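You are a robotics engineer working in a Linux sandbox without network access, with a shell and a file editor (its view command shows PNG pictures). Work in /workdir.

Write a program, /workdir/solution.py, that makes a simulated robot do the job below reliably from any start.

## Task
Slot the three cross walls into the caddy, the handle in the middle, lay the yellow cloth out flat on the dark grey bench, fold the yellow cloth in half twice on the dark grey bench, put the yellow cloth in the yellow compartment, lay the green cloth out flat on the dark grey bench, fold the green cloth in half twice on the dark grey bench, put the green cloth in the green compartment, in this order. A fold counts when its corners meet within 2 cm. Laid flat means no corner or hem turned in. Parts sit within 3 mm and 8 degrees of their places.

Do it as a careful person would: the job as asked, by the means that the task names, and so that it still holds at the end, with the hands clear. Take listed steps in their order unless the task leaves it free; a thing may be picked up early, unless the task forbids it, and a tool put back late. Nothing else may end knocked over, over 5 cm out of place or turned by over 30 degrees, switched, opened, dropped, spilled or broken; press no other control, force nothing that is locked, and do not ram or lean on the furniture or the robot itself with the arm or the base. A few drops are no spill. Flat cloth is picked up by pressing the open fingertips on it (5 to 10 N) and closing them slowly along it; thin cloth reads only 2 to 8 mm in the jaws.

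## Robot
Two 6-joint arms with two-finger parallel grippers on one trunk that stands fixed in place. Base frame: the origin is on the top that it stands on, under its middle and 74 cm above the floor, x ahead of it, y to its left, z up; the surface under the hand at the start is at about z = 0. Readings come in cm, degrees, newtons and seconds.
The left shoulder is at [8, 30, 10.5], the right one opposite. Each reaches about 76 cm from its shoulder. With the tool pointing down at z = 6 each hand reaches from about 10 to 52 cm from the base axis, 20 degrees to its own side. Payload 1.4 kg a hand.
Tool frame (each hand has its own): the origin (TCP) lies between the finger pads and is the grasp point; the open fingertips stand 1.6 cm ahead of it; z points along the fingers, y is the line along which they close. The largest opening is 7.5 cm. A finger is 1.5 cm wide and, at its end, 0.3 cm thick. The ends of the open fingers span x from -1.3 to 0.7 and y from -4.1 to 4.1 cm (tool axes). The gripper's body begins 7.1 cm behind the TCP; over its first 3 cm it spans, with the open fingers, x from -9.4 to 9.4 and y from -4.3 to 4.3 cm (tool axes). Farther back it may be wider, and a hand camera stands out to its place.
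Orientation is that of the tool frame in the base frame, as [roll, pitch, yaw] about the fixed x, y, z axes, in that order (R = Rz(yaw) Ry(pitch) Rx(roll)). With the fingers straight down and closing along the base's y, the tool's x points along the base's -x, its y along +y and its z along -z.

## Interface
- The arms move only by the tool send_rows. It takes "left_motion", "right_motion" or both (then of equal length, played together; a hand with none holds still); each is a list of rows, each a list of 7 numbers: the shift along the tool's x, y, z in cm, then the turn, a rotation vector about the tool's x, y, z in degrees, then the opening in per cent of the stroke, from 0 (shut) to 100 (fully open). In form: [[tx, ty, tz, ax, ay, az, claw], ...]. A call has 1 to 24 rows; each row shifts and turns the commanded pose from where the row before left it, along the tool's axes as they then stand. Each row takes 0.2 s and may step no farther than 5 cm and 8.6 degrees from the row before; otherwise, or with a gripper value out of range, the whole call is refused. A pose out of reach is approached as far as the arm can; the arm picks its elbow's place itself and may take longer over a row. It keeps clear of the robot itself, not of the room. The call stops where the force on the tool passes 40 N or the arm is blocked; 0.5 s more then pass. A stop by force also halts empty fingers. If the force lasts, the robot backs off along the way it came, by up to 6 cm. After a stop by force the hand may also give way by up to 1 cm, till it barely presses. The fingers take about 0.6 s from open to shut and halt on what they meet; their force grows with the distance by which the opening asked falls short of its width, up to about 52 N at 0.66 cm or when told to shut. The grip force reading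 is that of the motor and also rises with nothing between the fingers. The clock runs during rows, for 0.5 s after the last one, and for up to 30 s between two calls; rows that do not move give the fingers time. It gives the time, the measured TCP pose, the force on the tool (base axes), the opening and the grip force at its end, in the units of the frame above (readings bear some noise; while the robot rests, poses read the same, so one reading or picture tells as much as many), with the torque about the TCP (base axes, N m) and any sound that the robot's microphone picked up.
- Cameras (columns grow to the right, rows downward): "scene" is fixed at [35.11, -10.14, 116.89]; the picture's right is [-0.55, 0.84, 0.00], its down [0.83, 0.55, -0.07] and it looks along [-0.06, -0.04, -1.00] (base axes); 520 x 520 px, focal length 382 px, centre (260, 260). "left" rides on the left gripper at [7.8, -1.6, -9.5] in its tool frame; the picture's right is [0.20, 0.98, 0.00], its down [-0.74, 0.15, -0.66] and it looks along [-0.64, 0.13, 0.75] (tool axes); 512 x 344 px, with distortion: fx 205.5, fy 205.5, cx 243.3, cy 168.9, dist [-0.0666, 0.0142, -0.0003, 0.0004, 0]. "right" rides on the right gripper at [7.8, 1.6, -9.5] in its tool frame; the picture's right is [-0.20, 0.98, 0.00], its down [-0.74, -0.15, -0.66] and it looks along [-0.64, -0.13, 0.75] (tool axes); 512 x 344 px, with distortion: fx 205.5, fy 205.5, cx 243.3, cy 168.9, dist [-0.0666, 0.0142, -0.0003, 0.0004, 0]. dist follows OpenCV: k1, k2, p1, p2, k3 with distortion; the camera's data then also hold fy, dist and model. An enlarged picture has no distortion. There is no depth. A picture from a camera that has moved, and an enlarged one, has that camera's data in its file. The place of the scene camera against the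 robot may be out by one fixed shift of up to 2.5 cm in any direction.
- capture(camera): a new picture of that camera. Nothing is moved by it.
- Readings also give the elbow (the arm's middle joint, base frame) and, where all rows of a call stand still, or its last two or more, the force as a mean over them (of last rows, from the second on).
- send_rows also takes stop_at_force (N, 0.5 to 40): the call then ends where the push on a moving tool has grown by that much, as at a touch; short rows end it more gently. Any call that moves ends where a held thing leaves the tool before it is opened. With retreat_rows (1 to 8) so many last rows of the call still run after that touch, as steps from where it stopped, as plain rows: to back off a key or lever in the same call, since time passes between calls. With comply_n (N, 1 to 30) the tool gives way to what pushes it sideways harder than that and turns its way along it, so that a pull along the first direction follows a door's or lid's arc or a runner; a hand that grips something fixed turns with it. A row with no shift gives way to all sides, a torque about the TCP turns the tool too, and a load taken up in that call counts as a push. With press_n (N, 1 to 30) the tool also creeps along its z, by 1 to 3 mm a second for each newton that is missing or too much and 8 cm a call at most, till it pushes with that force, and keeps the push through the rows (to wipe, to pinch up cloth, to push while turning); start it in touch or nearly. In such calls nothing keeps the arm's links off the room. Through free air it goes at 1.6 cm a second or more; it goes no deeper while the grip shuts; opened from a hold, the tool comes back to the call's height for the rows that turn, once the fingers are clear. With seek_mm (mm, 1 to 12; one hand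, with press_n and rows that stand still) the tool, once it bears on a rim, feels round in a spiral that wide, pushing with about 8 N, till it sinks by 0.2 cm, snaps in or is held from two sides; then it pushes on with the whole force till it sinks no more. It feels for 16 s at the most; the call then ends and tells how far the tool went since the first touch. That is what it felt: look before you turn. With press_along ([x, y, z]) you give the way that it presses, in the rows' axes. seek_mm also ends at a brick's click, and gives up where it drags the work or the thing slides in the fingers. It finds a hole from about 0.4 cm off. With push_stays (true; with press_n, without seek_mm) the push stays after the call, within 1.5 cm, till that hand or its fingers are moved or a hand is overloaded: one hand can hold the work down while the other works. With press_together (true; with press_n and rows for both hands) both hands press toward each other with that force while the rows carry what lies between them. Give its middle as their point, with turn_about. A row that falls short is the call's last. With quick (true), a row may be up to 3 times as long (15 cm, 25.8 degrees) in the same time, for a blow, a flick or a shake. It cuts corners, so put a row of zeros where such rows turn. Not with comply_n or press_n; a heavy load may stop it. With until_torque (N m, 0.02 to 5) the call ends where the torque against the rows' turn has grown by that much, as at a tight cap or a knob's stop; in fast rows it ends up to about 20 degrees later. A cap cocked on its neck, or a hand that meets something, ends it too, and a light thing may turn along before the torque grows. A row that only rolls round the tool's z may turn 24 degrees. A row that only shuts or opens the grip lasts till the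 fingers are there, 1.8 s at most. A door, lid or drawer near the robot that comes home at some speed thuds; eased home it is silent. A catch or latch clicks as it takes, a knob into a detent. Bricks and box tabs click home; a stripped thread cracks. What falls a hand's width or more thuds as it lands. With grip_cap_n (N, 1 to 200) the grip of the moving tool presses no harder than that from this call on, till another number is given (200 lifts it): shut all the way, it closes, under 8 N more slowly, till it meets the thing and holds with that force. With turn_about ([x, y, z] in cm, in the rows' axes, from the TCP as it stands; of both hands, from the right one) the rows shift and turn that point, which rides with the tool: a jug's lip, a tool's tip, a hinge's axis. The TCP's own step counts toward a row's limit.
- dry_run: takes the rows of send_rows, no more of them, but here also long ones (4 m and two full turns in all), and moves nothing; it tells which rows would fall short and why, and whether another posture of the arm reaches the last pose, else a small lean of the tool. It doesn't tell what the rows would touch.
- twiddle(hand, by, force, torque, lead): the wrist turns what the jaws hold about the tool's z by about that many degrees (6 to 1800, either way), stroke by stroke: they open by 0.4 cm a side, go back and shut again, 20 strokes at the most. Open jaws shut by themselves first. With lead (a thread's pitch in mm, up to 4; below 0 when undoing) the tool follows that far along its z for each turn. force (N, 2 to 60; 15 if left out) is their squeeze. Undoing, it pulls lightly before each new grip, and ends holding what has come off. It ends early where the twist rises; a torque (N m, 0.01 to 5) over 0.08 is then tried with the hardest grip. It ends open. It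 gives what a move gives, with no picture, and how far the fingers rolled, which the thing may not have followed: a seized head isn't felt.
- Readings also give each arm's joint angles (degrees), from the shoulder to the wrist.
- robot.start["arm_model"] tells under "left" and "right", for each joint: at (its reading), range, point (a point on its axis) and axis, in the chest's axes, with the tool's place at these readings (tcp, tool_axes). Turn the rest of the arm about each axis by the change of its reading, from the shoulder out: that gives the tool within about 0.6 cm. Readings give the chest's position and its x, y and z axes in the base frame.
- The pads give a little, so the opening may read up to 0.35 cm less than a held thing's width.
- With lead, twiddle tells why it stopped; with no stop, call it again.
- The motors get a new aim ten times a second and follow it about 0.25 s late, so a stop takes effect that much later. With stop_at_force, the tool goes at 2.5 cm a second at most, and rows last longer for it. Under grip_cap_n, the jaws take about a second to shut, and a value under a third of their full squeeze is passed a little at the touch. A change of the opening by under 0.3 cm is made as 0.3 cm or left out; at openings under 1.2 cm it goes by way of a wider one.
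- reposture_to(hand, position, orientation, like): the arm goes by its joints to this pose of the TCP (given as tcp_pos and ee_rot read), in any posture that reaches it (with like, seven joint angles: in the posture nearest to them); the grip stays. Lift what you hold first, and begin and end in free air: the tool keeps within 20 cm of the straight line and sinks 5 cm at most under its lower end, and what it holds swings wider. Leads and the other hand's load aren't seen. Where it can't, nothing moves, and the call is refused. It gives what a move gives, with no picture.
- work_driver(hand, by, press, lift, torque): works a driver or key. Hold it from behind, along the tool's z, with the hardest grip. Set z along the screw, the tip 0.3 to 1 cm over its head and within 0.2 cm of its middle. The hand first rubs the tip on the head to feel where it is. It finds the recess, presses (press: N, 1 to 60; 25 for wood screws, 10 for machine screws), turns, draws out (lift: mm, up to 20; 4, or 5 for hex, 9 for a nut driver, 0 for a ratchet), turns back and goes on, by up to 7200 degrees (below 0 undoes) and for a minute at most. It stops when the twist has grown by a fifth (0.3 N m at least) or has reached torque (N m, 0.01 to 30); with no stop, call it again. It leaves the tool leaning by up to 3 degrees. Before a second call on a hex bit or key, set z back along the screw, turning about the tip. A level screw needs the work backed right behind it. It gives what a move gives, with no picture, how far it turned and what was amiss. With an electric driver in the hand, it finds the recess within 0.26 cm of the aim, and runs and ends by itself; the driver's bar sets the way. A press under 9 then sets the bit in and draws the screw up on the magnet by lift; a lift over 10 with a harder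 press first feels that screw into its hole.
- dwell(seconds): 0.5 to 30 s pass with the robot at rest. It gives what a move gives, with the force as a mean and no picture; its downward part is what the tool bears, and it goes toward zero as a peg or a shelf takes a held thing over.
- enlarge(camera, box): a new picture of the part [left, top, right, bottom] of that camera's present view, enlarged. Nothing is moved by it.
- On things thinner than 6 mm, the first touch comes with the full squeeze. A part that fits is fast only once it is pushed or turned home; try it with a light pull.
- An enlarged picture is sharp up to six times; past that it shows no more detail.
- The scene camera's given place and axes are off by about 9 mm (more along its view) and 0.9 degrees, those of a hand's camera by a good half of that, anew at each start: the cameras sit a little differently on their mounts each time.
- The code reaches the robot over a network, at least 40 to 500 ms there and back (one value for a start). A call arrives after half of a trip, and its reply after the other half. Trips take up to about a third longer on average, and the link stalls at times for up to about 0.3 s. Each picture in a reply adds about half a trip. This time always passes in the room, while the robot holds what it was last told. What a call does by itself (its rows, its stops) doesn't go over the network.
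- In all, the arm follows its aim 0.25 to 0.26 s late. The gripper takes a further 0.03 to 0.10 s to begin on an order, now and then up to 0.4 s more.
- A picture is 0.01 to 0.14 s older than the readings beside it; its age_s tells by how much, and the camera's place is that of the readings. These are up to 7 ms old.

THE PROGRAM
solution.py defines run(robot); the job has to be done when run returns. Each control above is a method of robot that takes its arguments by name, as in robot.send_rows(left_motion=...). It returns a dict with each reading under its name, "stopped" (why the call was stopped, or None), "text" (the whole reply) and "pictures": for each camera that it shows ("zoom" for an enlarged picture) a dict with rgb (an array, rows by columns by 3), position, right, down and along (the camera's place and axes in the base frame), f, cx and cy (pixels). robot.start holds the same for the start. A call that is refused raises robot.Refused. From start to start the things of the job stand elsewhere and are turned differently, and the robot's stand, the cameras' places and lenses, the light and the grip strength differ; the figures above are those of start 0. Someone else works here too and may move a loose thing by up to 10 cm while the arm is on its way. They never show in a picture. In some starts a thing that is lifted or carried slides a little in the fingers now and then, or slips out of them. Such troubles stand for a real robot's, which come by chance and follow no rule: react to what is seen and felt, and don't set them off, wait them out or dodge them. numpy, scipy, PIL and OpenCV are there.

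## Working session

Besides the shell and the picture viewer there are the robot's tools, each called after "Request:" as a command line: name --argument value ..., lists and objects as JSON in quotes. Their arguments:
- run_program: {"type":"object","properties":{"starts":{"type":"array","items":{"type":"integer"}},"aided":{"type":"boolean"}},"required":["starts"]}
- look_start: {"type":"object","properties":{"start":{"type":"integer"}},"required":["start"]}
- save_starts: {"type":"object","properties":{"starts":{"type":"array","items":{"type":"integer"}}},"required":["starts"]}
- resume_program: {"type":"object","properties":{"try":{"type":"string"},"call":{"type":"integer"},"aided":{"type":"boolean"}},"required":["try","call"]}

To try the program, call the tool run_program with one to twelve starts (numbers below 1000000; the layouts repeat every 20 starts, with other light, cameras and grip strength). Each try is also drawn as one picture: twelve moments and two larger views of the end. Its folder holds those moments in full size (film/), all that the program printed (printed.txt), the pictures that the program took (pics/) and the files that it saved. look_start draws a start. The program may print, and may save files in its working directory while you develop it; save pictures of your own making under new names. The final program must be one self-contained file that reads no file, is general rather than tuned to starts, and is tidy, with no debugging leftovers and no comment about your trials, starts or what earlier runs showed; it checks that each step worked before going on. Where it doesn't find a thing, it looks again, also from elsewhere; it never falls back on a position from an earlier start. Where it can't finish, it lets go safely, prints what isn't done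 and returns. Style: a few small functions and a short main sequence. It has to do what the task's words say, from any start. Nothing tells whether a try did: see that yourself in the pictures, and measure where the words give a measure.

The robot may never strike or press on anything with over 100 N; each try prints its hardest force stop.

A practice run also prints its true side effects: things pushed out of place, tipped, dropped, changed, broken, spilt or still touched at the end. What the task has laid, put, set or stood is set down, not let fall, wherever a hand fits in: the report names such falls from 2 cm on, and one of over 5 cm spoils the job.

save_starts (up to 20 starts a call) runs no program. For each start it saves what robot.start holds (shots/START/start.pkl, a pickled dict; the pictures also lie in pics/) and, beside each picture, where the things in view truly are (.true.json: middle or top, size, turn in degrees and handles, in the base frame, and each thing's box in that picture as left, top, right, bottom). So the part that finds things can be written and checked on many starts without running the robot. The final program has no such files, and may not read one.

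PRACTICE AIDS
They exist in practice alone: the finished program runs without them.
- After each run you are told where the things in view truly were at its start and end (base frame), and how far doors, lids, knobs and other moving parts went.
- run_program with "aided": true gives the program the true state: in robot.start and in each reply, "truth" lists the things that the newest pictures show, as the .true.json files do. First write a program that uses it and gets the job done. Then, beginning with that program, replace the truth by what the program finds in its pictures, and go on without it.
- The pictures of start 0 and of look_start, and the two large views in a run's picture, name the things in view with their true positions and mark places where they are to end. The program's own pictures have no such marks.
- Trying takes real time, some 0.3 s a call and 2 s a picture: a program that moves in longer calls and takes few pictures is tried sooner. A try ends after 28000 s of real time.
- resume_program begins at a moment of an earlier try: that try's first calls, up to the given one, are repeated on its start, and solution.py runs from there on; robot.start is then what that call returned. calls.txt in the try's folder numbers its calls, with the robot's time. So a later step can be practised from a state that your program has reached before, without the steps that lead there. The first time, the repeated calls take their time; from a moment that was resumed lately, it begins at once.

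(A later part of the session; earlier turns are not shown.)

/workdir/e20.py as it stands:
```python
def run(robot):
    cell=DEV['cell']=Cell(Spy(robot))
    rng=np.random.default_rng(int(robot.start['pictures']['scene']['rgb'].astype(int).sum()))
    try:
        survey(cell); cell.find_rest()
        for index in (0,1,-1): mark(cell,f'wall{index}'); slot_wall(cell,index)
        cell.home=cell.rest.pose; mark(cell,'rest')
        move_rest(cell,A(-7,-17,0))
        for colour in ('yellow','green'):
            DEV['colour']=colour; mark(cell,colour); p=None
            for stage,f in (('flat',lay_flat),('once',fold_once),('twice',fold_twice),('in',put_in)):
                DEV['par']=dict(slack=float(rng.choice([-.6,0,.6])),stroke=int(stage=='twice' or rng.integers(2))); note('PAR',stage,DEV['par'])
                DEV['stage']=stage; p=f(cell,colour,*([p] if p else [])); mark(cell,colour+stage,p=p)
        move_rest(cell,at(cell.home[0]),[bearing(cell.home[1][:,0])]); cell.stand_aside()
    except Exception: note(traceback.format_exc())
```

```bash
cd /workdir && ls && wc -l src/*.py e20.py && cat src/a_head.py src/b_arm.py
```

```text
__pycache__
an.py
an2.py
calfit.pkl
dev.py
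e1.py
e10.py
e11.py
e12.py
e13.py
e14.py
e15.py
e16.py
e17.py
e18.py
e19.py
e2.py
e20.py
e3.py
e4.py
e5.py
e6.py
e7.py
e8.py
e9.py
ed.py
geo.py
kin.py
last.sh
lg.sh
lib.py
lib0.py
mk.sh
mock.py
mockc.py
mockr.py
mont.py
old
pics
runs
sh.sh
shots
solution.py
src
start0
t1.py
t10.py
t11.py
t12.py
t13.py
t14.py
t15.py
t16.py
t17.py
t18.py
t19.py
t2.py
t20.py
t21.py
t22.py
t23.py
t3.py
t4.py
t5.py
t6.py
t7.py
t8.py
t9.py
v
x_lib.py
   98 src/a_head.py
  213 src/b_arm.py
   99 src/c_view.py
  231 src/d_fit.py
   67 src/e_calibrate.py
   77 src/f_cell.py
  196 src/g_walls.py
  292 src/h_cloth.py
   89 src/z_dev.py
   15 e20.py
 1377 total
"""Slot the cross walls into the caddy, then fold both cloths twice and put each in its compartment.

Lengths are in cm and angles in degrees, in the robot's base frame.
"""
import contextlib
import copy
import itertools

import cv2
import numpy as np
from scipy import ndimage, optimize
from scipy.spatial.transform import Rotation

X, Y, UP = np.eye(3)


class Trouble(Exception):
    """A step that cannot be done or did not work."""


class Stopped(Trouble):
    """A move that the robot cut short."""


class Lost(Trouble):
    """A thing that is not where it was thought to be."""


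class Slipped(Stopped):
    """A held thing left the fingers."""


def unit(v):
    return np.asarray(v, float) / max(np.linalg.norm(v), 1e-9)


def heading(deg):
    return np.array([np.cos(np.radians(deg)), np.sin(np.radians(deg)), 0.])


def bearing(v):
    return np.degrees(np.arctan2(v[1], v[0]))


def wrap(deg, period=360):
    return (deg + period / 2) % period - period / 2


def at(p, z=0.):
    return np.array([p[0], p[1], z], float)


def dist(p, q):
    return float(np.hypot(p[0] - q[0], p[1] - q[1]))


def turn(vector):
    return Rotation.from_rotvec(vector, degrees=True).as_matrix()


def turn_of(matrix):
    return Rotation.from_matrix(matrix).as_rotvec(degrees=True)


def tool(yaw, lean=0.):
    """Tool axes with the fingers leaning by `lean` toward `yaw`, the camera behind them."""
    c, s = np.cos(np.radians(lean)), np.sin(np.radians(lean))
    ahead = heading(yaw)
    return np.column_stack([-c * ahead - s * UP, np.cross(UP, ahead), s * ahead - c * UP])


ORIGIN = np.zeros(3), np.eye(3)


def carried(pose, start, end):
    """Where a pose (point, axes) gets to when it rides along from pose `start` to pose `end`."""
    twist = end[1] @ start[1].T
    return end[0] + twist @ (pose[0] - start[0]), twist @ pose[1]


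def raised(pose, by):
    return pose[0] + by * UP, pose[1]


class Placed:
    """Something with an `origin` and `axes`."""

    @property
    def pose(self):
        return self.origin, self.axes

    def placed(self, origin, axes):
        other = copy.copy(self)
        other.origin, other.axes = np.array(origin, float), axes
        return other

    def carried(self, start, end):
        return self.placed(*carried(self.pose, start, end))


# ---------------------------------------------------------------- arms

LINKS = np.array([26.4, 25.22, 7.4])
SHOULDER, HAND, HAND_OFFSET, TIP, STROKE, ELBOW_BEND = 2., 16.63, 4.4, 1.6, 7.5, 13.77
JOINT_LOW = np.array([-145, -88, ELBOW_BEND, -88, -88, -118])
JOINT_HIGH = np.array([145, 118, 175, 88, 88, 118])
GIVE = np.array([.41, .41, .41, 3.3, 3.3, 3.3])  # degrees that a joint yields to 1 N cm per degree
SAG = np.array([[0, 0, 0], [.13, .08, .03], [0, .06, .02], [0, 0, .25], [0, 0, 0], [0, 0, 0]])


def link_angles(q):
    return np.radians([q[1], q[1] + q[2] - ELBOW_BEND, q[1] + q[2] + q[3]])


def forward(base, q):
    """The fingertip point and tool axes at these joint angles."""
    angles = link_angles(q)
    wrist = base + (SHOULDER + LINKS @ np.sin(angles)) * heading(q[0]) + LINKS @ np.cos(angles) * UP
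    axes = turn(q[0] * UP) @ Rotation.from_euler('YXZ', [q[1] + q[2] + q[3], -q[4], q[5]], degrees=True).as_matrix()
    return wrist + axes @ [HAND_OFFSET, 0, HAND + TIP], axes


def inverse(base, tip, axes):
    """The joint angles for a pose; a point too far away gives a straight elbow."""
    upper, fore, link = LINKS
    z, wrist = axes[:, 2], tip - axes @ [HAND_OFFSET, 0, HAND + TIP] - base
    out = unit(at(wrist))
    pitch = np.arctan2(z @ out, z[2]) % (2 * np.pi)
    a, b = wrist @ out - SHOULDER - link * np.sin(pitch), wrist[2] - link * np.cos(pitch)
    elbow = np.arccos(np.clip((a * a + b * b - upper ** 2 - fore ** 2) / (2 * upper * fore), -1, 1))
    shoulder = np.arctan2(a, b) - np.arctan2(fore * np.sin(elbow), upper + fore * np.cos(elbow))
    x = np.cos(pitch) * out - np.sin(pitch) * UP
    q = np.degrees([np.arctan2(out[1], out[0]), shoulder, elbow, pitch - shoulder - elbow,
                    np.arcsin(z[1] * out[0] - z[0] * out[1]), np.arctan2(-axes[:, 1] @ x, axes[:, 0] @ x)])
    return q + [0, 0, ELBOW_BEND, -ELBOW_BEND, 0, 0]


def trailing(q, side):
    """How far each joint stays behind its command: by its load, and by its friction in the way it turns."""
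    reach = LINKS @ np.sin(link_angles(q))
    return (np.array([.12 * side, -.13 - .006 * reach, -.04, 0, .007 * q[4], .14 * side]),
            np.array([.33, .1 + .029 * reach, .92, .95, .95, .82]))


class Arm:
    """One arm. A pose is (fingertip point, tool axes) as it truly is, once `error` has been measured."""

    def __init__(self, robot, name):
        self.robot, self.name, self.reply = robot, name, robot.start
        self.side = 1 if name == 'left' else -1
        self.base = np.array([6., 30. * self.side, 10.5])
        self.error = np.zeros(15)  # joint offsets, shift of the base, shift and turn of the camera
        self.opening, self.push = self.width, 0.  # push: the force with which it is to bear down
        self.eye = View(robot.start['pictures'][name]).carried(self.reading, ORIGIN)
        self.anchor()

    def read(self, what):
        return np.array(self.reply[f'{self.name}_{what}'])

    @property
    def width(self):
        return float(self.read('gripper_width'))

    @property
    def reading(self):
        axes = Rotation.from_euler('xyz', self.read('ee_rot'), degrees=True).as_matrix()
        return self.read('tcp_pos') + TIP * axes[:, 2], axes

    @property
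    def pose(self):
        return self.true(self.reading)

    def true(self, reading):
        q = inverse(self.base, *reading)
        return forward(self.base + self.error[6:9], q + self.error[:6] + SAG @ np.sin(link_angles(q)))

    def joints(self, tip, axes):
        """What the joints read at a true pose."""
        q = inverse(self.base + self.error[6:9], tip, axes)
        return q - self.error[:6] - SAG @ np.sin(link_angles(q))

    def margin(self, tip, axes):
        """Degrees left to the nearest joint limit."""
        q = self.joints(tip, axes)
        return min((q - JOINT_LOW).min(), (JOINT_HIGH - q).min(), q[2] - ELBOW_BEND - 10)

    def anchor(self):
        """Make the commanded pose a known one: the present pose."""
        tip, axes = self.command = self.reading
        self.aim, self.lead, self.push = self.pose, np.zeros(6), 0.
        try:
            self.reply = self.robot.reposture_to(
                hand=self.name, position=(tip - TIP * axes[:, 2]).tolist(),
                orientation=Rotation.from_matrix(axes).as_euler('xyz', degrees=True).tolist())
        except self.robot.Refused:
            pass

    def attitude(self, tip, axes):
        """The tool's lean outward, lean sideways and roll, as seen from the arm's base."""
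        local = turn([0, -180, 0]) @ turn(-bearing(tip - self.base) * UP) @ axes
        return Rotation.from_matrix(local).as_euler('YXZ', degrees=True) * [-1, 1, 1]

    def reaching(self, tip, attitude):
        """The pose with this attitude, leant farther out and rolled back where the joints need it."""
        out, side, roll = attitude
        while out < 80:
            axes = turn(bearing(tip - self.base) * UP) @ Rotation.from_euler(
                'YXZ', [180 - out, side, roll], degrees=True).as_matrix()
            q = self.joints(tip, axes)
            if abs(q[5]) > JOINT_HIGH[5] - 2 and abs(roll) > 1:
                roll -= np.sign(roll)
            elif q[3] > JOINT_HIGH[3] - 2 or q[2] < ELBOW_BEND + 12:
                out += .5
            elif self.margin(tip, axes) > 1.9:
                return tip, axes
            else:
                break
        raise Trouble(f'the {self.name} hand cannot reach {tip.round(1)}')

    def between(self, start, end, count):
        """Poses and openings along the straight line between two stops."""
        a, b = self.attitude(*start[:2]), self.attitude(*end[:2])
        return [(*self.reaching(start[0] + t * (end[0] - start[0]), a + t * (b - a)), start[2] + t * (end[2] - start[2]))
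                for t in np.arange(1, count + 1) / count]

    def row(self, q):
        """The row that takes the commanded pose to these joint readings."""
        (p, a), (r, b) = self.command, forward(self.base, np.clip(q, JOINT_LOW + .5, JOINT_HIGH - .5))
        self.command = r, b
        shift = a.T @ (r - TIP * b[:, 2] - p + TIP * a[:, 2])
        return [*shift.tolist(), *turn_of(a.T @ b).tolist(), float(np.clip(100 * self.opening / STROKE, 0, 100))]

    def rows(self, poses):
        """Rows through the poses; each joint is led by its dead band in the way it turns."""
        rows, last = [], self.joints(*self.aim)
        for tip, axes, self.opening in poses:
            q = self.joints(tip, axes)
            load, band = trailing(q, self.side)
            self.lead = self.lead + np.clip(np.clip(self.lead + 8 * (q - last), -band, band) - self.lead, -1, 1)
            rise = np.array([forward(self.base, q + step)[0][2] - forward(self.base, q - step)[0][2] for step in np.eye(6) / 2])
            rows.append(self.row(q + load + self.lead - self.push * GIVE * rise))
            last, self.aim = q, (tip, axes)
        return rows

    def move(self, *stops, **how):
        drive({self: stops}, **how)

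    def route(self, tip, axes, height, opening=None):
        """Stops that lead up to `height`, round the arm's base and down to the pose."""
        start = self.aim[0]
        ends = np.array([[dist(p, self.base), bearing(p - self.base), *self.attitude(p, a)]
                         for p, a in (self.aim, (tip, axes))])
        stops = [(at(start, max(start[2], height)),)]
        for t in (1 / 3, 2 / 3, 1):
            radius, angle, *attitude = ends[0] + t * (ends[1] - ends[0])
            z = max(height, start[2] + t * (tip[2] - start[2]))
            stops.append((*self.reaching(at(self.base + radius * heading(angle), z), attitude), opening))
        return stops + [(tip, axes)]


def send(rows, **options):
    """Play rows for one arm or both; a stop leaves the commanded pose unknown, so it is set anew."""
    arms = list(rows)
    for i in range(0, len(rows[arms[0]]), 24):
        reply = arms[0].robot.send_rows(**{a.name + '_motion': rows[a][i:i + 24] for a in arms}, **options)
        for arm in arms:
            arm.reply = reply
        if reply['stopped'] or 'out of reach' in reply['text']:
            for arm in arms:
                arm.opening = rows[arm][i][6] * STROKE / 100
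                arm.anchor()
            why = str(reply['stopped'] or 'a pose was out of reach')
            raise (Slipped if 'left the tool' in why else Stopped)(why)


def drive(plans, step=3.4, spin=6., grip=2.5, **options):
    """Move arms together through stops (tip, axes, opening); None keeps what was before."""
    paths = {arm: [(*arm.aim, arm.opening)] for arm in plans}
    for stops in itertools.zip_longest(*plans.values(), fillvalue=()):
        ends = {arm: tuple(old if new is None else new for old, new in zip(paths[arm][-1], (*stop, None, None, None)))
                for arm, stop in zip(plans, stops)}
        count = 1
        while True:
            legs = {arm: arm.between(paths[arm][-1], ends[arm], count) for arm in plans}
            need = max(max(np.linalg.norm(b[0] - a[0]) / step, np.linalg.norm(turn_of(a[1].T @ b[1])) / spin,
                           abs(b[2] - a[2]) / grip)
                       for arm in plans for a, b in zip(paths[arm][-1:] + legs[arm], legs[arm]))
            if need <= 1.001 or count > 150:
                break
            count = int(np.ceil(count * need - .001))
        for arm in plans:
            paths[arm] += legs[arm]
    send({arm: arm.rows(paths[arm][1:]) for arm in plans}, **options)


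def settle(*arms, within=.15, tries=3):
    """Work the arms, in free air, up to the poses they were aimed at."""
    for _ in range(tries):
        rows = {}
        for arm in arms:
            off, twist = arm.aim[0] - arm.pose[0], turn_of(arm.aim[1] @ arm.pose[1].T)
            if np.linalg.norm(off) < within and np.linalg.norm(twist) < 4 * within:
                continue
            goal, now, start = arm.joints(*arm.aim), arm.joints(*arm.pose), inverse(arm.base, *arm.command)
            load, band = trailing(goal, arm.side)
            lag, way = start - now - load, np.sign(goal - now)
            arm.lead = np.where(abs(goal - now) > .12, way * np.clip(way * lag, band, 2.2 * band), .5 * lag)
            rows[arm] = [arm.row(start + t * (goal + load + arm.lead - start)) for t in (.5, 1, 1)]
        if not rows:
            return
        send(rows)
```

```bash
cd /workdir && cat src/h_cloth.py e20.py src/z_dev.py
```

```text
# ---------------------------------------------------------------- seeing the cloths

SIDE, CELL = 28.2, .2
DIAGONALS = np.array([[1, 1, 0], [-1, 1, 0], [-1, -1, 0], [1, -1, 0.]])


class Patch(Placed):
    """A cloth's outline, with the rectangle round it, whose x lies within 45 degrees of `toward`."""

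    def __init__(self, points, toward):
        self.points, self.area = points, len(points) * CELL ** 2
        middle, _, angle = cv2.minAreaRect(np.float32(points[:, :2]))
        self.angle = toward + wrap(angle - toward, 90)
        self.origin, self.axes = at(middle), turn(self.angle * UP)
        local = (points - self.origin) @ self.axes
        self.size = np.ptp(local, axis=0)[:2] + CELL
        reach = local @ DIAGONALS.T
        self.corners = np.array([points[r > r.max() - CELL].mean(0) for r in reach.T]) + CELL / 2 * DIAGONALS @ self.axes.T


def cloth_patch(cell, view, colour, toward):
    """The largest patch of this colour on the bench, or None."""
    grid = ground_grid((-25, -102), (62, 2), CELL, .15)
    mask = view.sample(grid, tints(view)[colour]) > .5
    for body in (cell.caddy, cell.rest):
        mask &= ~within((grid - body.origin) @ body.axes, *(body.high.max(0)[:2] + 1.2)).astype(bool)
    labels, count = ndimage.label(ndimage.binary_opening(mask, iterations=2))
    sizes = np.bincount(labels.ravel(), minlength=2)[1:]
    if sizes.max() * CELL ** 2 < 40:
        return None
    return Patch(at([0, 0], -.15) + grid[ndimage.binary_fill_holes(labels == 1 + sizes.argmax())], toward)


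def see_cloth(cell, colour, expected, toward=0.):
    """The cloth from above, with the arms out of the way of the place where it is expected."""
    for _ in range(3):
        if expected[1] < -42:
            cell.stand_aside(right=35, radius=36)
        else:
            cell.stand_aside()
        around = expected + 24 * DIAGONALS
        view = cell.overhead(None if expected[1] < -42 else around)
        patch = cloth_patch(cell, view, colour, toward) or cloth_patch(cell, cell.overhead(), colour, toward)
        if patch is None:
            expected = at([30, -85 - expected[1]])
        elif (patch.origin[1] < -42) == (expected[1] < -42):
            note(f'  see {colour} at {patch.origin[:2]} {patch.angle:.1f} size {patch.size} area {patch.area:.0f} {true_cloth(cell, colour, patch)}')  # dev
            keep_patch(view, patch)  # dev
            return patch
        else:
            expected = patch.origin
    raise Trouble(f'the {colour} cloth was not found')


def sight_corner(cell, view, colour, corner, outward):
    """Where a hand's picture shows a corner of the cloth; where it does not, the place at which it was expected."""
    grid = ground_grid(corner - 3.5, corner + 3.5, .1, .2)
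    labels, _ = ndimage.label(ndimage.binary_opening(view.sample(grid, tints(view)[colour]) > .5))
    points = grid[labels == 1 + np.argmax(np.bincount(labels.ravel(), minlength=2)[1:])]
    if len(points) < 100:
        return corner
    found = at(points[points @ outward > (points @ outward).max() - .15].mean(0))
    ring = found + .5 * np.array([heading(a) for a in range(0, 360, 45)])
    hidden = any((body.cast(view.origin, ring - view.origin)[0] < 1).any() for body in (cell.caddy, *cell.screens()))
    im = view.rgb.copy(); cv2.circle(im, tuple(int(x) for x in view.pixels(found + .2 * UP)), 3, (255, 0, 255), 1); keep_image(im, 's')  # dev
    note(f'   corner {(found - corner)[:2]} hidden {hidden}')  # dev
    return corner if hidden or dist(found, corner) > 2.5 or not view.holds(view.pixels(ring)).all() else found


# ---------------------------------------------------------------- handling the cloths

PRESS, DEPTH, HELD = 8., 3.8, .1


def least_lean(arm, stops):
    """The least lean at which the hand reaches all stops (point, yaw), or None."""
    return next((lean for lean in range(0, 41, 5) if all(arm.margin(p, tool(yaw, lean)) > 7 for p, yaw in stops)), None)


def bear(arms, force):
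    """Let the hands, which touch the bench, bear straight down with this force."""
    rows = {arm: [] for arm in arms}
    for arm in arms:
        for arm.push in np.linspace(arm.push, force, 5)[1:]:
            rows[arm] += arm.rows([(*arm.aim, arm.opening)])
    send(rows)


def press(spots):
    """Bring open fingertips down on the bench at a pose for each arm, till both fingers of each hand bear."""
    drive({arm: [raised(pose, 1.5)] for arm, pose in spots.items()}, step=2)
    settle(*spots, within=.15, tries=2)
    drive({arm: [pose] for arm, pose in spots.items()}, step=.5)
    for arm in spots: log(arm, 'touch')  # dev
    bear(spots, PRESS)
    rolls, last = dict.fromkeys(spots, 1.2), dict.fromkeys(spots, 0.)
    for _ in range(6):
        plans = {}
        for arm in spots:
            (tip, axes), axis = arm.aim, unit(np.cross(UP, arm.aim[1][:, 1]))
            moment, lack = arm.read('moment') @ axis, PRESS - arm.read('wrist_force')[2]
            log(arm, f'level {moment:.2f} push {arm.push:.1f}')  # dev
            roll = np.sign(moment) * (abs(moment) > .016 * arm.opening and rolls[arm] > .4)
            rolls[arm] /= 2 if roll * last[arm] < 0 else 1
            if roll or lack > 2.5:
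                arm.push = min(arm.push + np.clip(lack / 3, 0, 1.5), 1.6 * PRESS)
                plans[arm], last[arm] = [(tip - .03 * UP, turn(roll * rolls[arm] * axis) @ axes)], roll or last[arm]
        if not plans:
            break
        drive(plans)


def pinch(spots, way, opening):
    """Pin the cloth with one finger of each hand, and sweep its edge up with the other, which comes along `way`."""
    press(spots)
    shut = {arm: (tip + (opening / 2 - .05) * way, axes) for arm, (tip, axes) in spots.items()}
    try:
        drive({arm: [(at(pose[0], arm.aim[0][2]), None, 1.3)] for arm, pose in shut.items()}, grip=.35)
    except Slipped:
        pass
    for arm in spots:
        arm.opening = 0
    for _ in range(2):
        with contextlib.suppress(Slipped):
            send({arm: [[0] * 7] for arm in spots})
            break
    for arm in spots: log(arm, 'pinched')  # dev
    held = {arm: (at(arm.pose[0], tip[2]), axes) for arm, (tip, axes) in spots.items()}
    bear(spots, 0)
    return held


def haul(plans, **how):
    """Move hands that hold cloth; layers that settle in the fingers stop the robot, which then goes on."""
    for _ in range(4):
        try:
            drive(plans, **how)
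            plans = dict.fromkeys(plans, [])
        except Slipped:
            arm, stops = next(iter(plans.items()))
            nearest = int(np.argmin([np.linalg.norm(stop[0] - arm.aim[0]) for stop in stops]))
            plans = {arm: stops[nearest:] for arm, stops in plans.items()}
        if min(arm.width for arm in plans) < HELD:
            break
        if not any(plans.values()):
            return
    raise Slipped('the cloth is not in the fingers')


def fold_place(cell):
    return at([cell.right.base[0] + 26, cell.caddy.origin[1] - 16.4 - SIDE / 2])


def trail(patch, grip, path):
    """How far a cloth turns that is drawn along `path` by the point `grip`, given from its middle."""
    turned = 0.
    for step in np.diff(path, axis=0):
        turned += np.degrees(np.cross(turn(turned * UP) @ grip, step)[2] / (patch.size @ patch.size / 14 + grip @ grip))
    return turned


def slide(cell, patch, goal, angle):
    """Draw the cloth to the goal by a fingertip, pressed on where that turns it to `angle` on the way."""
    arm, way, found = cell.right, unit(goal - patch.origin), []
    for x, y, quarter in itertools.product(np.linspace(-11, 11, 23), np.linspace(-11, 11, 23), (-90, 0, 90)):
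        grip, by = patch.axes @ [x, y, 0], wrap(angle - patch.angle, 90) + quarter
        path = np.linspace(patch.origin + grip, goal + turn(by * UP) @ grip, 10)
        if grip @ way > 3 and abs(by) < 60 and all(19 < dist(p, arm.base) < 58 for p in path):
            found.append((abs(trail(patch, grip, path) - by) + abs(by) / 5 - grip @ way, len(found), path, by))
    if not found:
        raise Trouble('the cloth is out of reach')
    _, _, path, by = min(found)
    note(f' slide {patch.origin} -> {goal} by {by:.0f} cost {min(found)[0]:.0f} path {path[0]} {path[-1]}')  # dev
    yaw = bearing(path.mean(0) - arm.base)
    poses = [arm.reaching(p, arm.attitude(p, tool(yaw + turned))) for p, turned in zip(path, np.linspace(-by / 2, by / 2, 10))]
    arm.move(*arm.route(*raised(poses[0], 2), 9, 0))
    arm.move(poses[0], step=.8)
    bear([arm], 4)
    log(arm, 'on')  # dev
    arm.move(*poses[1:], step=1.8)
    log(arm, 'slid')  # dev
    bear([arm], 0)
    arm.move((at(arm.pose[0], 6),), step=2)


def lay_flat(cell, colour):
    """Bring the cloth, flat and square, to where both hands reach it."""
    goal, expected = fold_place(cell), at([25, -62])
    for _ in range(5):
        patch = see_cloth(cell, colour, expected)
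        if dist(patch.origin, goal) < 2.5 and -12 < patch.angle < 6:
            return patch
        expected = goal if patch.origin[0] > goal[0] - 6 else at([goal[0], patch.origin[1] + 4])
        slide(cell, patch, expected, -3)
    raise Trouble(f'the {colour} cloth could not be laid flat')


def swivel(cell, patch, goal, angle):
    """Turn a folded cloth to this angle and bring it to the goal, under two pressed fingertips."""
    arm, by = cell.right, angle - patch.angle
    yaw = patch.angle + 90 * (patch.size[0] > 1.4 * patch.size[1])
    yaw += 180 * round((bearing(patch.origin - arm.base) - by / 2 - yaw) / 180)
    start, end, more = patch.origin + .2 * UP, goal + .2 * UP, by * 1.07
    arm.move(*arm.route(start + 3 * UP, tool(yaw), 9, STROKE))
    arm.move((start,), step=.8)
    bear([arm], 6)
    arm.move((at([(start[0] + end[0]) / 2, min(start[1], end[1])], .2), tool(yaw + .7 * more)), (end, tool(yaw + more)), step=1.2, spin=3)
    bear([arm], 0)
    arm.move((end + 6 * UP,), step=2)


def arc(start, end, part, tilt=12.):
    """The pose of a hand at this part of its way over from a pose to a point, with its fingers more and more behind."""
    run = end - start[0]
    point = start[0] + run * (1 - np.cos(np.pi * part)) / 2 + .42 * np.linalg.norm(run) * np.sin(np.pi * part) * UP
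    return point, turn(part * tilt * unit(np.cross(UP, run))) @ start[1]


def fold(cell, colour, patch, stances, slack):
    """Take the far corners, carry them over and lay them on the near ones."""
    way, opening, arms = -patch.axes[:, 0], DEPTH + .7, cell.arms
    inward = {arm: -arm.side * patch.axes[:, 1] for arm in arms}
    far, near = dict(zip(arms, patch.corners[[0, 3]])), dict(zip(arms, patch.corners[[1, 2]]))
    axes = {arm: tool(patch.angle + yaw, lean) for arm, (yaw, lean) in zip(arms, stances)}
    inset = {arm: 1.3 * inward[arm] + lean / 90 * UP for arm, (_, lean) in zip(arms, stances)}
    drive({arm: arm.route(*arm.reaching(far[arm] - 2.5 * inward[arm] + 8 * UP, arm.attitude(far[arm], axes[arm])), 10, opening) for arm in arms})
    drive({arm: [(far[arm] + 5.5 * UP, axes[arm])] for arm in arms})
    far = {arm: sight_corner(cell, look(arm), colour, far[arm], unit(-way - inward[arm])) for arm in arms}
    F = (patch.origin, patch.angle); tr('before', F)  # dev
    held = pinch({arm: (far[arm] + inset[arm] + (DEPTH - opening / 2) * way, axes[arm]) for arm in arms}, way, opening)
    tr('pinched', F, arms)  # dev

    def landing(corners):
        ends = {arm: corners[arm] + inset[arm] - (DEPTH + slack) * way + 1.1 * UP for arm in arms}
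        spread = (dist(*ends.values()) - dist(*[pose[0] for pose in held.values()])) / 2
        return {arm: end + spread * inward[arm] * (1 if patch.size[1] > 20 else 1 + arm.side) for arm, end in ends.items()}

    near = {arm: corner - 1.2 * way for arm, corner in near.items()}
    ends = landing(near)
    haul({arm: [arc(held[arm], ends[arm], part) for part in (.14, .28, .4, .5, .6, .74)] for arm in arms}, step=1.2)
    ends = landing({arm: sight_corner(cell, look(arm), colour, near[arm], unit(way - inward[arm])) for arm in arms})
    tr('over', F)  # dev
    haul({arm: [arc(held[arm], ends[arm], part) for part in (.87, 1)] for arm in arms}, step=1.)
    tr('down', F, arms)  # dev
    drive({arm: [(ends[arm] + 1.8 * way + .6 * UP, None, opening)] for arm in arms}, grip=.6)
    tr('opened', F, arms)  # dev
    if DEV['par']['stroke']:  # dev
        drive({arm: [(ends[arm] + 3 * way - .2 * UP, axes[arm]), (ends[arm] + (DEPTH + opening / 2 - .9) * way - .5 * UP,)] for arm in arms}, step=.5)
        drive({arm: [(arm.aim[0] - .6 * UP,)] for arm in arms}, step=.3)
        bear(arms, 4)
        for arm in arms: log(arm, 'stroked')  # dev
        bear(arms, 0)
    else: drive({arm: [(ends[arm] + 4.5 * way + 3 * UP,)] for arm in arms}, step=1.2)  # dev
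    drive({arm: [(arm.aim[0] + 7 * UP, axes[arm]), (ends[arm] - 6 * way - 3 * inward[arm] + 11 * UP,)] for arm in arms}, step=2)
    patch = see_cloth(cell, colour, patch.origin)
    tr('done', F)  # dev
    return patch


def fold_once(cell, colour, patch):
    lean = least_lean(cell.left, [(patch.corners[0] + 5 * UP, patch.angle - 90)])
    return fold(cell, colour, patch, [(-90, max(lean, 10)), (-90, 5)], DEV['par']['slack'])


def fold_twice(cell, colour, patch):
    place = at([cell.right.base[0] + 27.5, cell.caddy.origin[1] - 22.5])
    swivel(cell, patch, place, 90)
    return fold(cell, colour, see_cloth(cell, colour, place), [(-90, 26), (90, 30)], DEV['par']['slack'])


def put_in(cell, colour, patch):
    """Turn the cloth's fold toward its compartment, and draw it in by that over the side of the caddy."""
    arm, middle = cell.right, cell.caddy.point((1 if colour == 'yellow' else -1) * PITCH / 2, 0, 0)
    yaw = wrap(bearing(cell.caddy.axes[:, 0]), 180)
    way = heading(yaw + 90)
    place = np.maximum(middle - 22.5 * way, [arm.base[0] + 12.5, -99, 0])
    swivel(cell, patch, place, yaw + 90)
    patch = see_cloth(cell, colour, place, yaw + 90)
    back, opening = -patch.axes[:, 0], DEPTH + 1.7
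    spot = patch.corners[[0, 3]].mean(0) + (DEPTH + .2 - opening / 2) * back + .1 * UP, tool(patch.angle - 90)
    arm.move(*arm.route(*raised(spot, 3), 10, opening))
    F = (patch.origin, patch.angle); tr('before', F)  # dev
    tip, axes = pinch({arm: spot}, back, opening)[arm]
    tr('pinched', F, [arm])  # dev
    haul({arm: [(tip + 2 * UP, axes), *[(middle + along * way + height * UP, turn(-tilt * heading(yaw)) @ tool(yaw))
                                        for along, height, tilt in ((-14, 6.5, 10), (-5, 6.5, 10), (0, 4, 5), (3.6, 2.3, 0))]]}, step=1.2, spin=4)
    tr('laid', (middle, yaw + 90), [arm])  # dev
    arm.move((middle + 4.3 * way + 3 * UP, None, 3), grip=.8)
    arm.move((arm.aim[0] + 9 * UP,), step=1.5)
    cell.stand_aside(); keep_image(cell.overhead(cell.caddy.corners()).rgb, 'e'); tr('done', (middle, yaw + 90))  # dev
def run(robot):
    cell=DEV['cell']=Cell(Spy(robot))
    rng=np.random.default_rng(int(robot.start['pictures']['scene']['rgb'].astype(int).sum()))
    try:
        survey(cell); cell.find_rest()
        for index in (0,1,-1): mark(cell,f'wall{index}'); slot_wall(cell,index)
        cell.home=cell.rest.pose; mark(cell,'rest')
        move_rest(cell,A(-7,-17,0))
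        for colour in ('yellow','green'):
            DEV['colour']=colour; mark(cell,colour); p=None
            for stage,f in (('flat',lay_flat),('once',fold_once),('twice',fold_twice),('in',put_in)):
                DEV['par']=dict(slack=float(rng.choice([-.6,0,.6])),stroke=int(stage=='twice' or rng.integers(2))); note('PAR',stage,DEV['par'])
                DEV['stage']=stage; p=f(cell,colour,*([p] if p else [])); mark(cell,colour+stage,p=p)
        move_rest(cell,at(cell.home[0]),[bearing(cell.home[1][:,0])]); cell.stand_aside()
    except Exception: note(traceback.format_exc())
import time, pickle, builtins, traceback
np.set_printoptions(precision=2, suppress=True, linewidth=200)
T0=time.time(); DEV={'n':0,'truth':{},'t':0,'calls':0}
def note(*a): builtins.print(*a,file=open('log.txt','a'))
def A(*v): return np.array(v,float)
class Spy:
    def __init__(s,robot): s.r=robot; s.start=robot.start; s.Refused=robot.Refused; s.see(robot.start)
    def see(s,r):
        if r.get('truth') is not None and r.get('pictures'): DEV['truth']=r['truth']
        DEV['t']=r.get('t',DEV['t'])
    def __getattr__(s,k):
        def f(**kw):
            DEV['calls']+=1
            r=getattr(s.r,k)(**kw); s.see(r)
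            if r.get('stopped'): note('   STOP',DEV['calls'],str(r['stopped'])[:150])
            if 'out of reach' in r.get('text',''): note('   TEXT',DEV['calls'],[l[:500] for l in r['text'].split('\n') if 'reach' in l])
            return r
        return f
def log(a,what=''):
    p,R=a.pose
    note(f"  {what} {a.name[0]} t={DEV['t']} c={DEV['calls']} real={time.time()-T0:.0f} tip={p} d={p-a.aim[0]} dR={turn_of(R@a.aim[1].T).round(1)} F={a.read('wrist_force')} w={a.width}")
def things(name): return [t for t in DEV['truth'] if t['name']==name]
def true_wall(cell,goal):
    W=things('end wall')+things('handle wall'); C=things('cloth caddy')
    if not W or not C: return None
    w=min(W,key=lambda t:dist(t['centre'],goal.origin)); c=C[0]; R=turn(wrap(c['yaw']-90,180)*UP)
    d=(A(*w['centre'])-at(c['centre']))@R; d[0]=wrap(d[0],PITCH); d[2]-=.5+w['size'][2]/2
    return f"{d} yaw {wrap(w['yaw']-c['yaw'],180):.0f} tilt {w['tilt']} z {w['foot_top_z']} caddy {c['centre'][:2]} {c['yaw']}"
def keep_image(im,tag=''):
    DEV['n']+=1; cv2.imwrite(f"k{DEV['n']:03d}_{DEV['calls']}{tag}.jpg",np.ascontiguousarray(im[...,::-1]))
def keep(v,bodies,others=()):
    im=v.rgb.copy()
    for b in bodies:
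        for u in outline(v,b,list(others),.4)[1]:
            x,y=u.round().astype(int); im[y,x]=(255,0,255)
    keep_image(im)
def safe(f,*a,**k):
    try: return f(*a,**k)
    except Trouble as e: note('   TROUBLE',e)
def true_cloth(cell,colour,patch=None):
    T=things(colour+' cloth'); C=things('cloth caddy') or [DEV.get('cad')]
    if not T: return 'unseen'
    c=DEV['cad']=C[0]; t=T[0]
    P=np.array([carried((A(*p),np.eye(3)),(at(c['centre']),turn(wrap(c['yaw']-90,180)*UP)),cell.caddy.pose)[0] for p in t['own_corners']])
    D=sorted(np.linalg.norm(a-b) for a,b in itertools.combinations(P,2))
    s=f"TRUE open {t['lies_open']} top {t['top_z']} d {A(*D).round(1)} corners {' '.join(str(p.round(1)) for p in P)}"
    if patch is not None and D[0]>20: s+=f" err {A(*[min(dist(p,q) for p in P) for q in patch.corners]).round(1)}"
    return s
def keep_patch(v,patch):
    g=ground_grid(patch.origin-22,patch.origin+22,.11)[::-1,::-1]; im=v.sample(g)
    for c in patch.corners: cv2.circle(im,tuple(int(x) for x in ((g[0,0]-c)[1::-1]/.11)),3,(255,0,255),1)
    keep_image(im,'c')
class _P(pickle.Pickler):
    def persistent_id(s,o):
        if isinstance(o,type) and globals().get(o.__name__) is o: return o.__name__
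        if isinstance(o,Spy): return 'ROBOT'
def _new(c): return c.__new__(c)
class _P2(_P):
    def reducer_override(s,o):
        if not isinstance(o,type) and globals().get(type(o).__name__) is type(o): return (object.__new__,(type(o),),o.__dict__)
        return NotImplemented
def mark(cell,name,**extra):
    note(f"## {name} call {DEV['calls']+DEV.get('base',0)} t={DEV['t']}")
    with open(f'cp_{name}.pkl','wb') as f: _P2(f).dump((cell,extra,DEV['calls']+DEV.get('base',0),DEV.get('cad')))
def restore(robot,run,name):
    spy=Spy(robot)
    class U(pickle.Unpickler):
        def persistent_load(s,k): return spy if k=='ROBOT' else globals()[k]
    import glob
    cell,extra,DEV['base'],DEV['cad']=U(open(f'/workdir/runs/{run}/cp_{name}.pkl','rb')).load()
    for a in cell.arms: a.__dict__.setdefault('push',0.)
    DEV["cell"]=cell; return cell,extra
def true_corners(cell,colour):
    T=things(colour+' cloth'); C=things('cloth caddy') or [DEV.get('cad')]
    if not T: return None
    c=DEV['cad']=C[0]
    return np.array([carried((A(*p),np.eye(3)),(at(c['centre']),turn(wrap(c['yaw']-90,180)*UP)),cell.caddy.pose)[0] for p in T[0]['own_corners']])
def tr(tag,frame,arms=()):
    import json
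    cell=DEV['cell']; colour=DEV['colour']
    for a in arms: keep_image(look(a).rgb,tag[:2]+a.name[0])
    if not things(colour+' cloth'): cell.overhead()
    P=true_corners(cell,colour)
    if P is None: return note('  ',tag,'unseen')
    T=turn(frame[1]*UP); P=(P-at(frame[0]))@T
    D=sorted(np.linalg.norm(a-b) for a,b in itertools.combinations(P,2))
    note(f"   {tag:8s} w {A(*[a.width for a in cell.arms])} d {A(*D).round(1)} P {' '.join(str(p.round(1)) for p in P)}")
    d=dict(tag=tag,stage=DEV.get('stage'),colour=colour,par=DEV.get('par'),n=DEV['n'],P=P,tips=[(a.pose[0]-at(frame[0]))@T for a in cell.arms],w=[a.width for a in cell.arms],top=things(colour+' cloth')[0]['top_z'])
    open('rec.jsonl','a').write(json.dumps(d,default=lambda o:np.round(o,2).tolist())+'\n')
```

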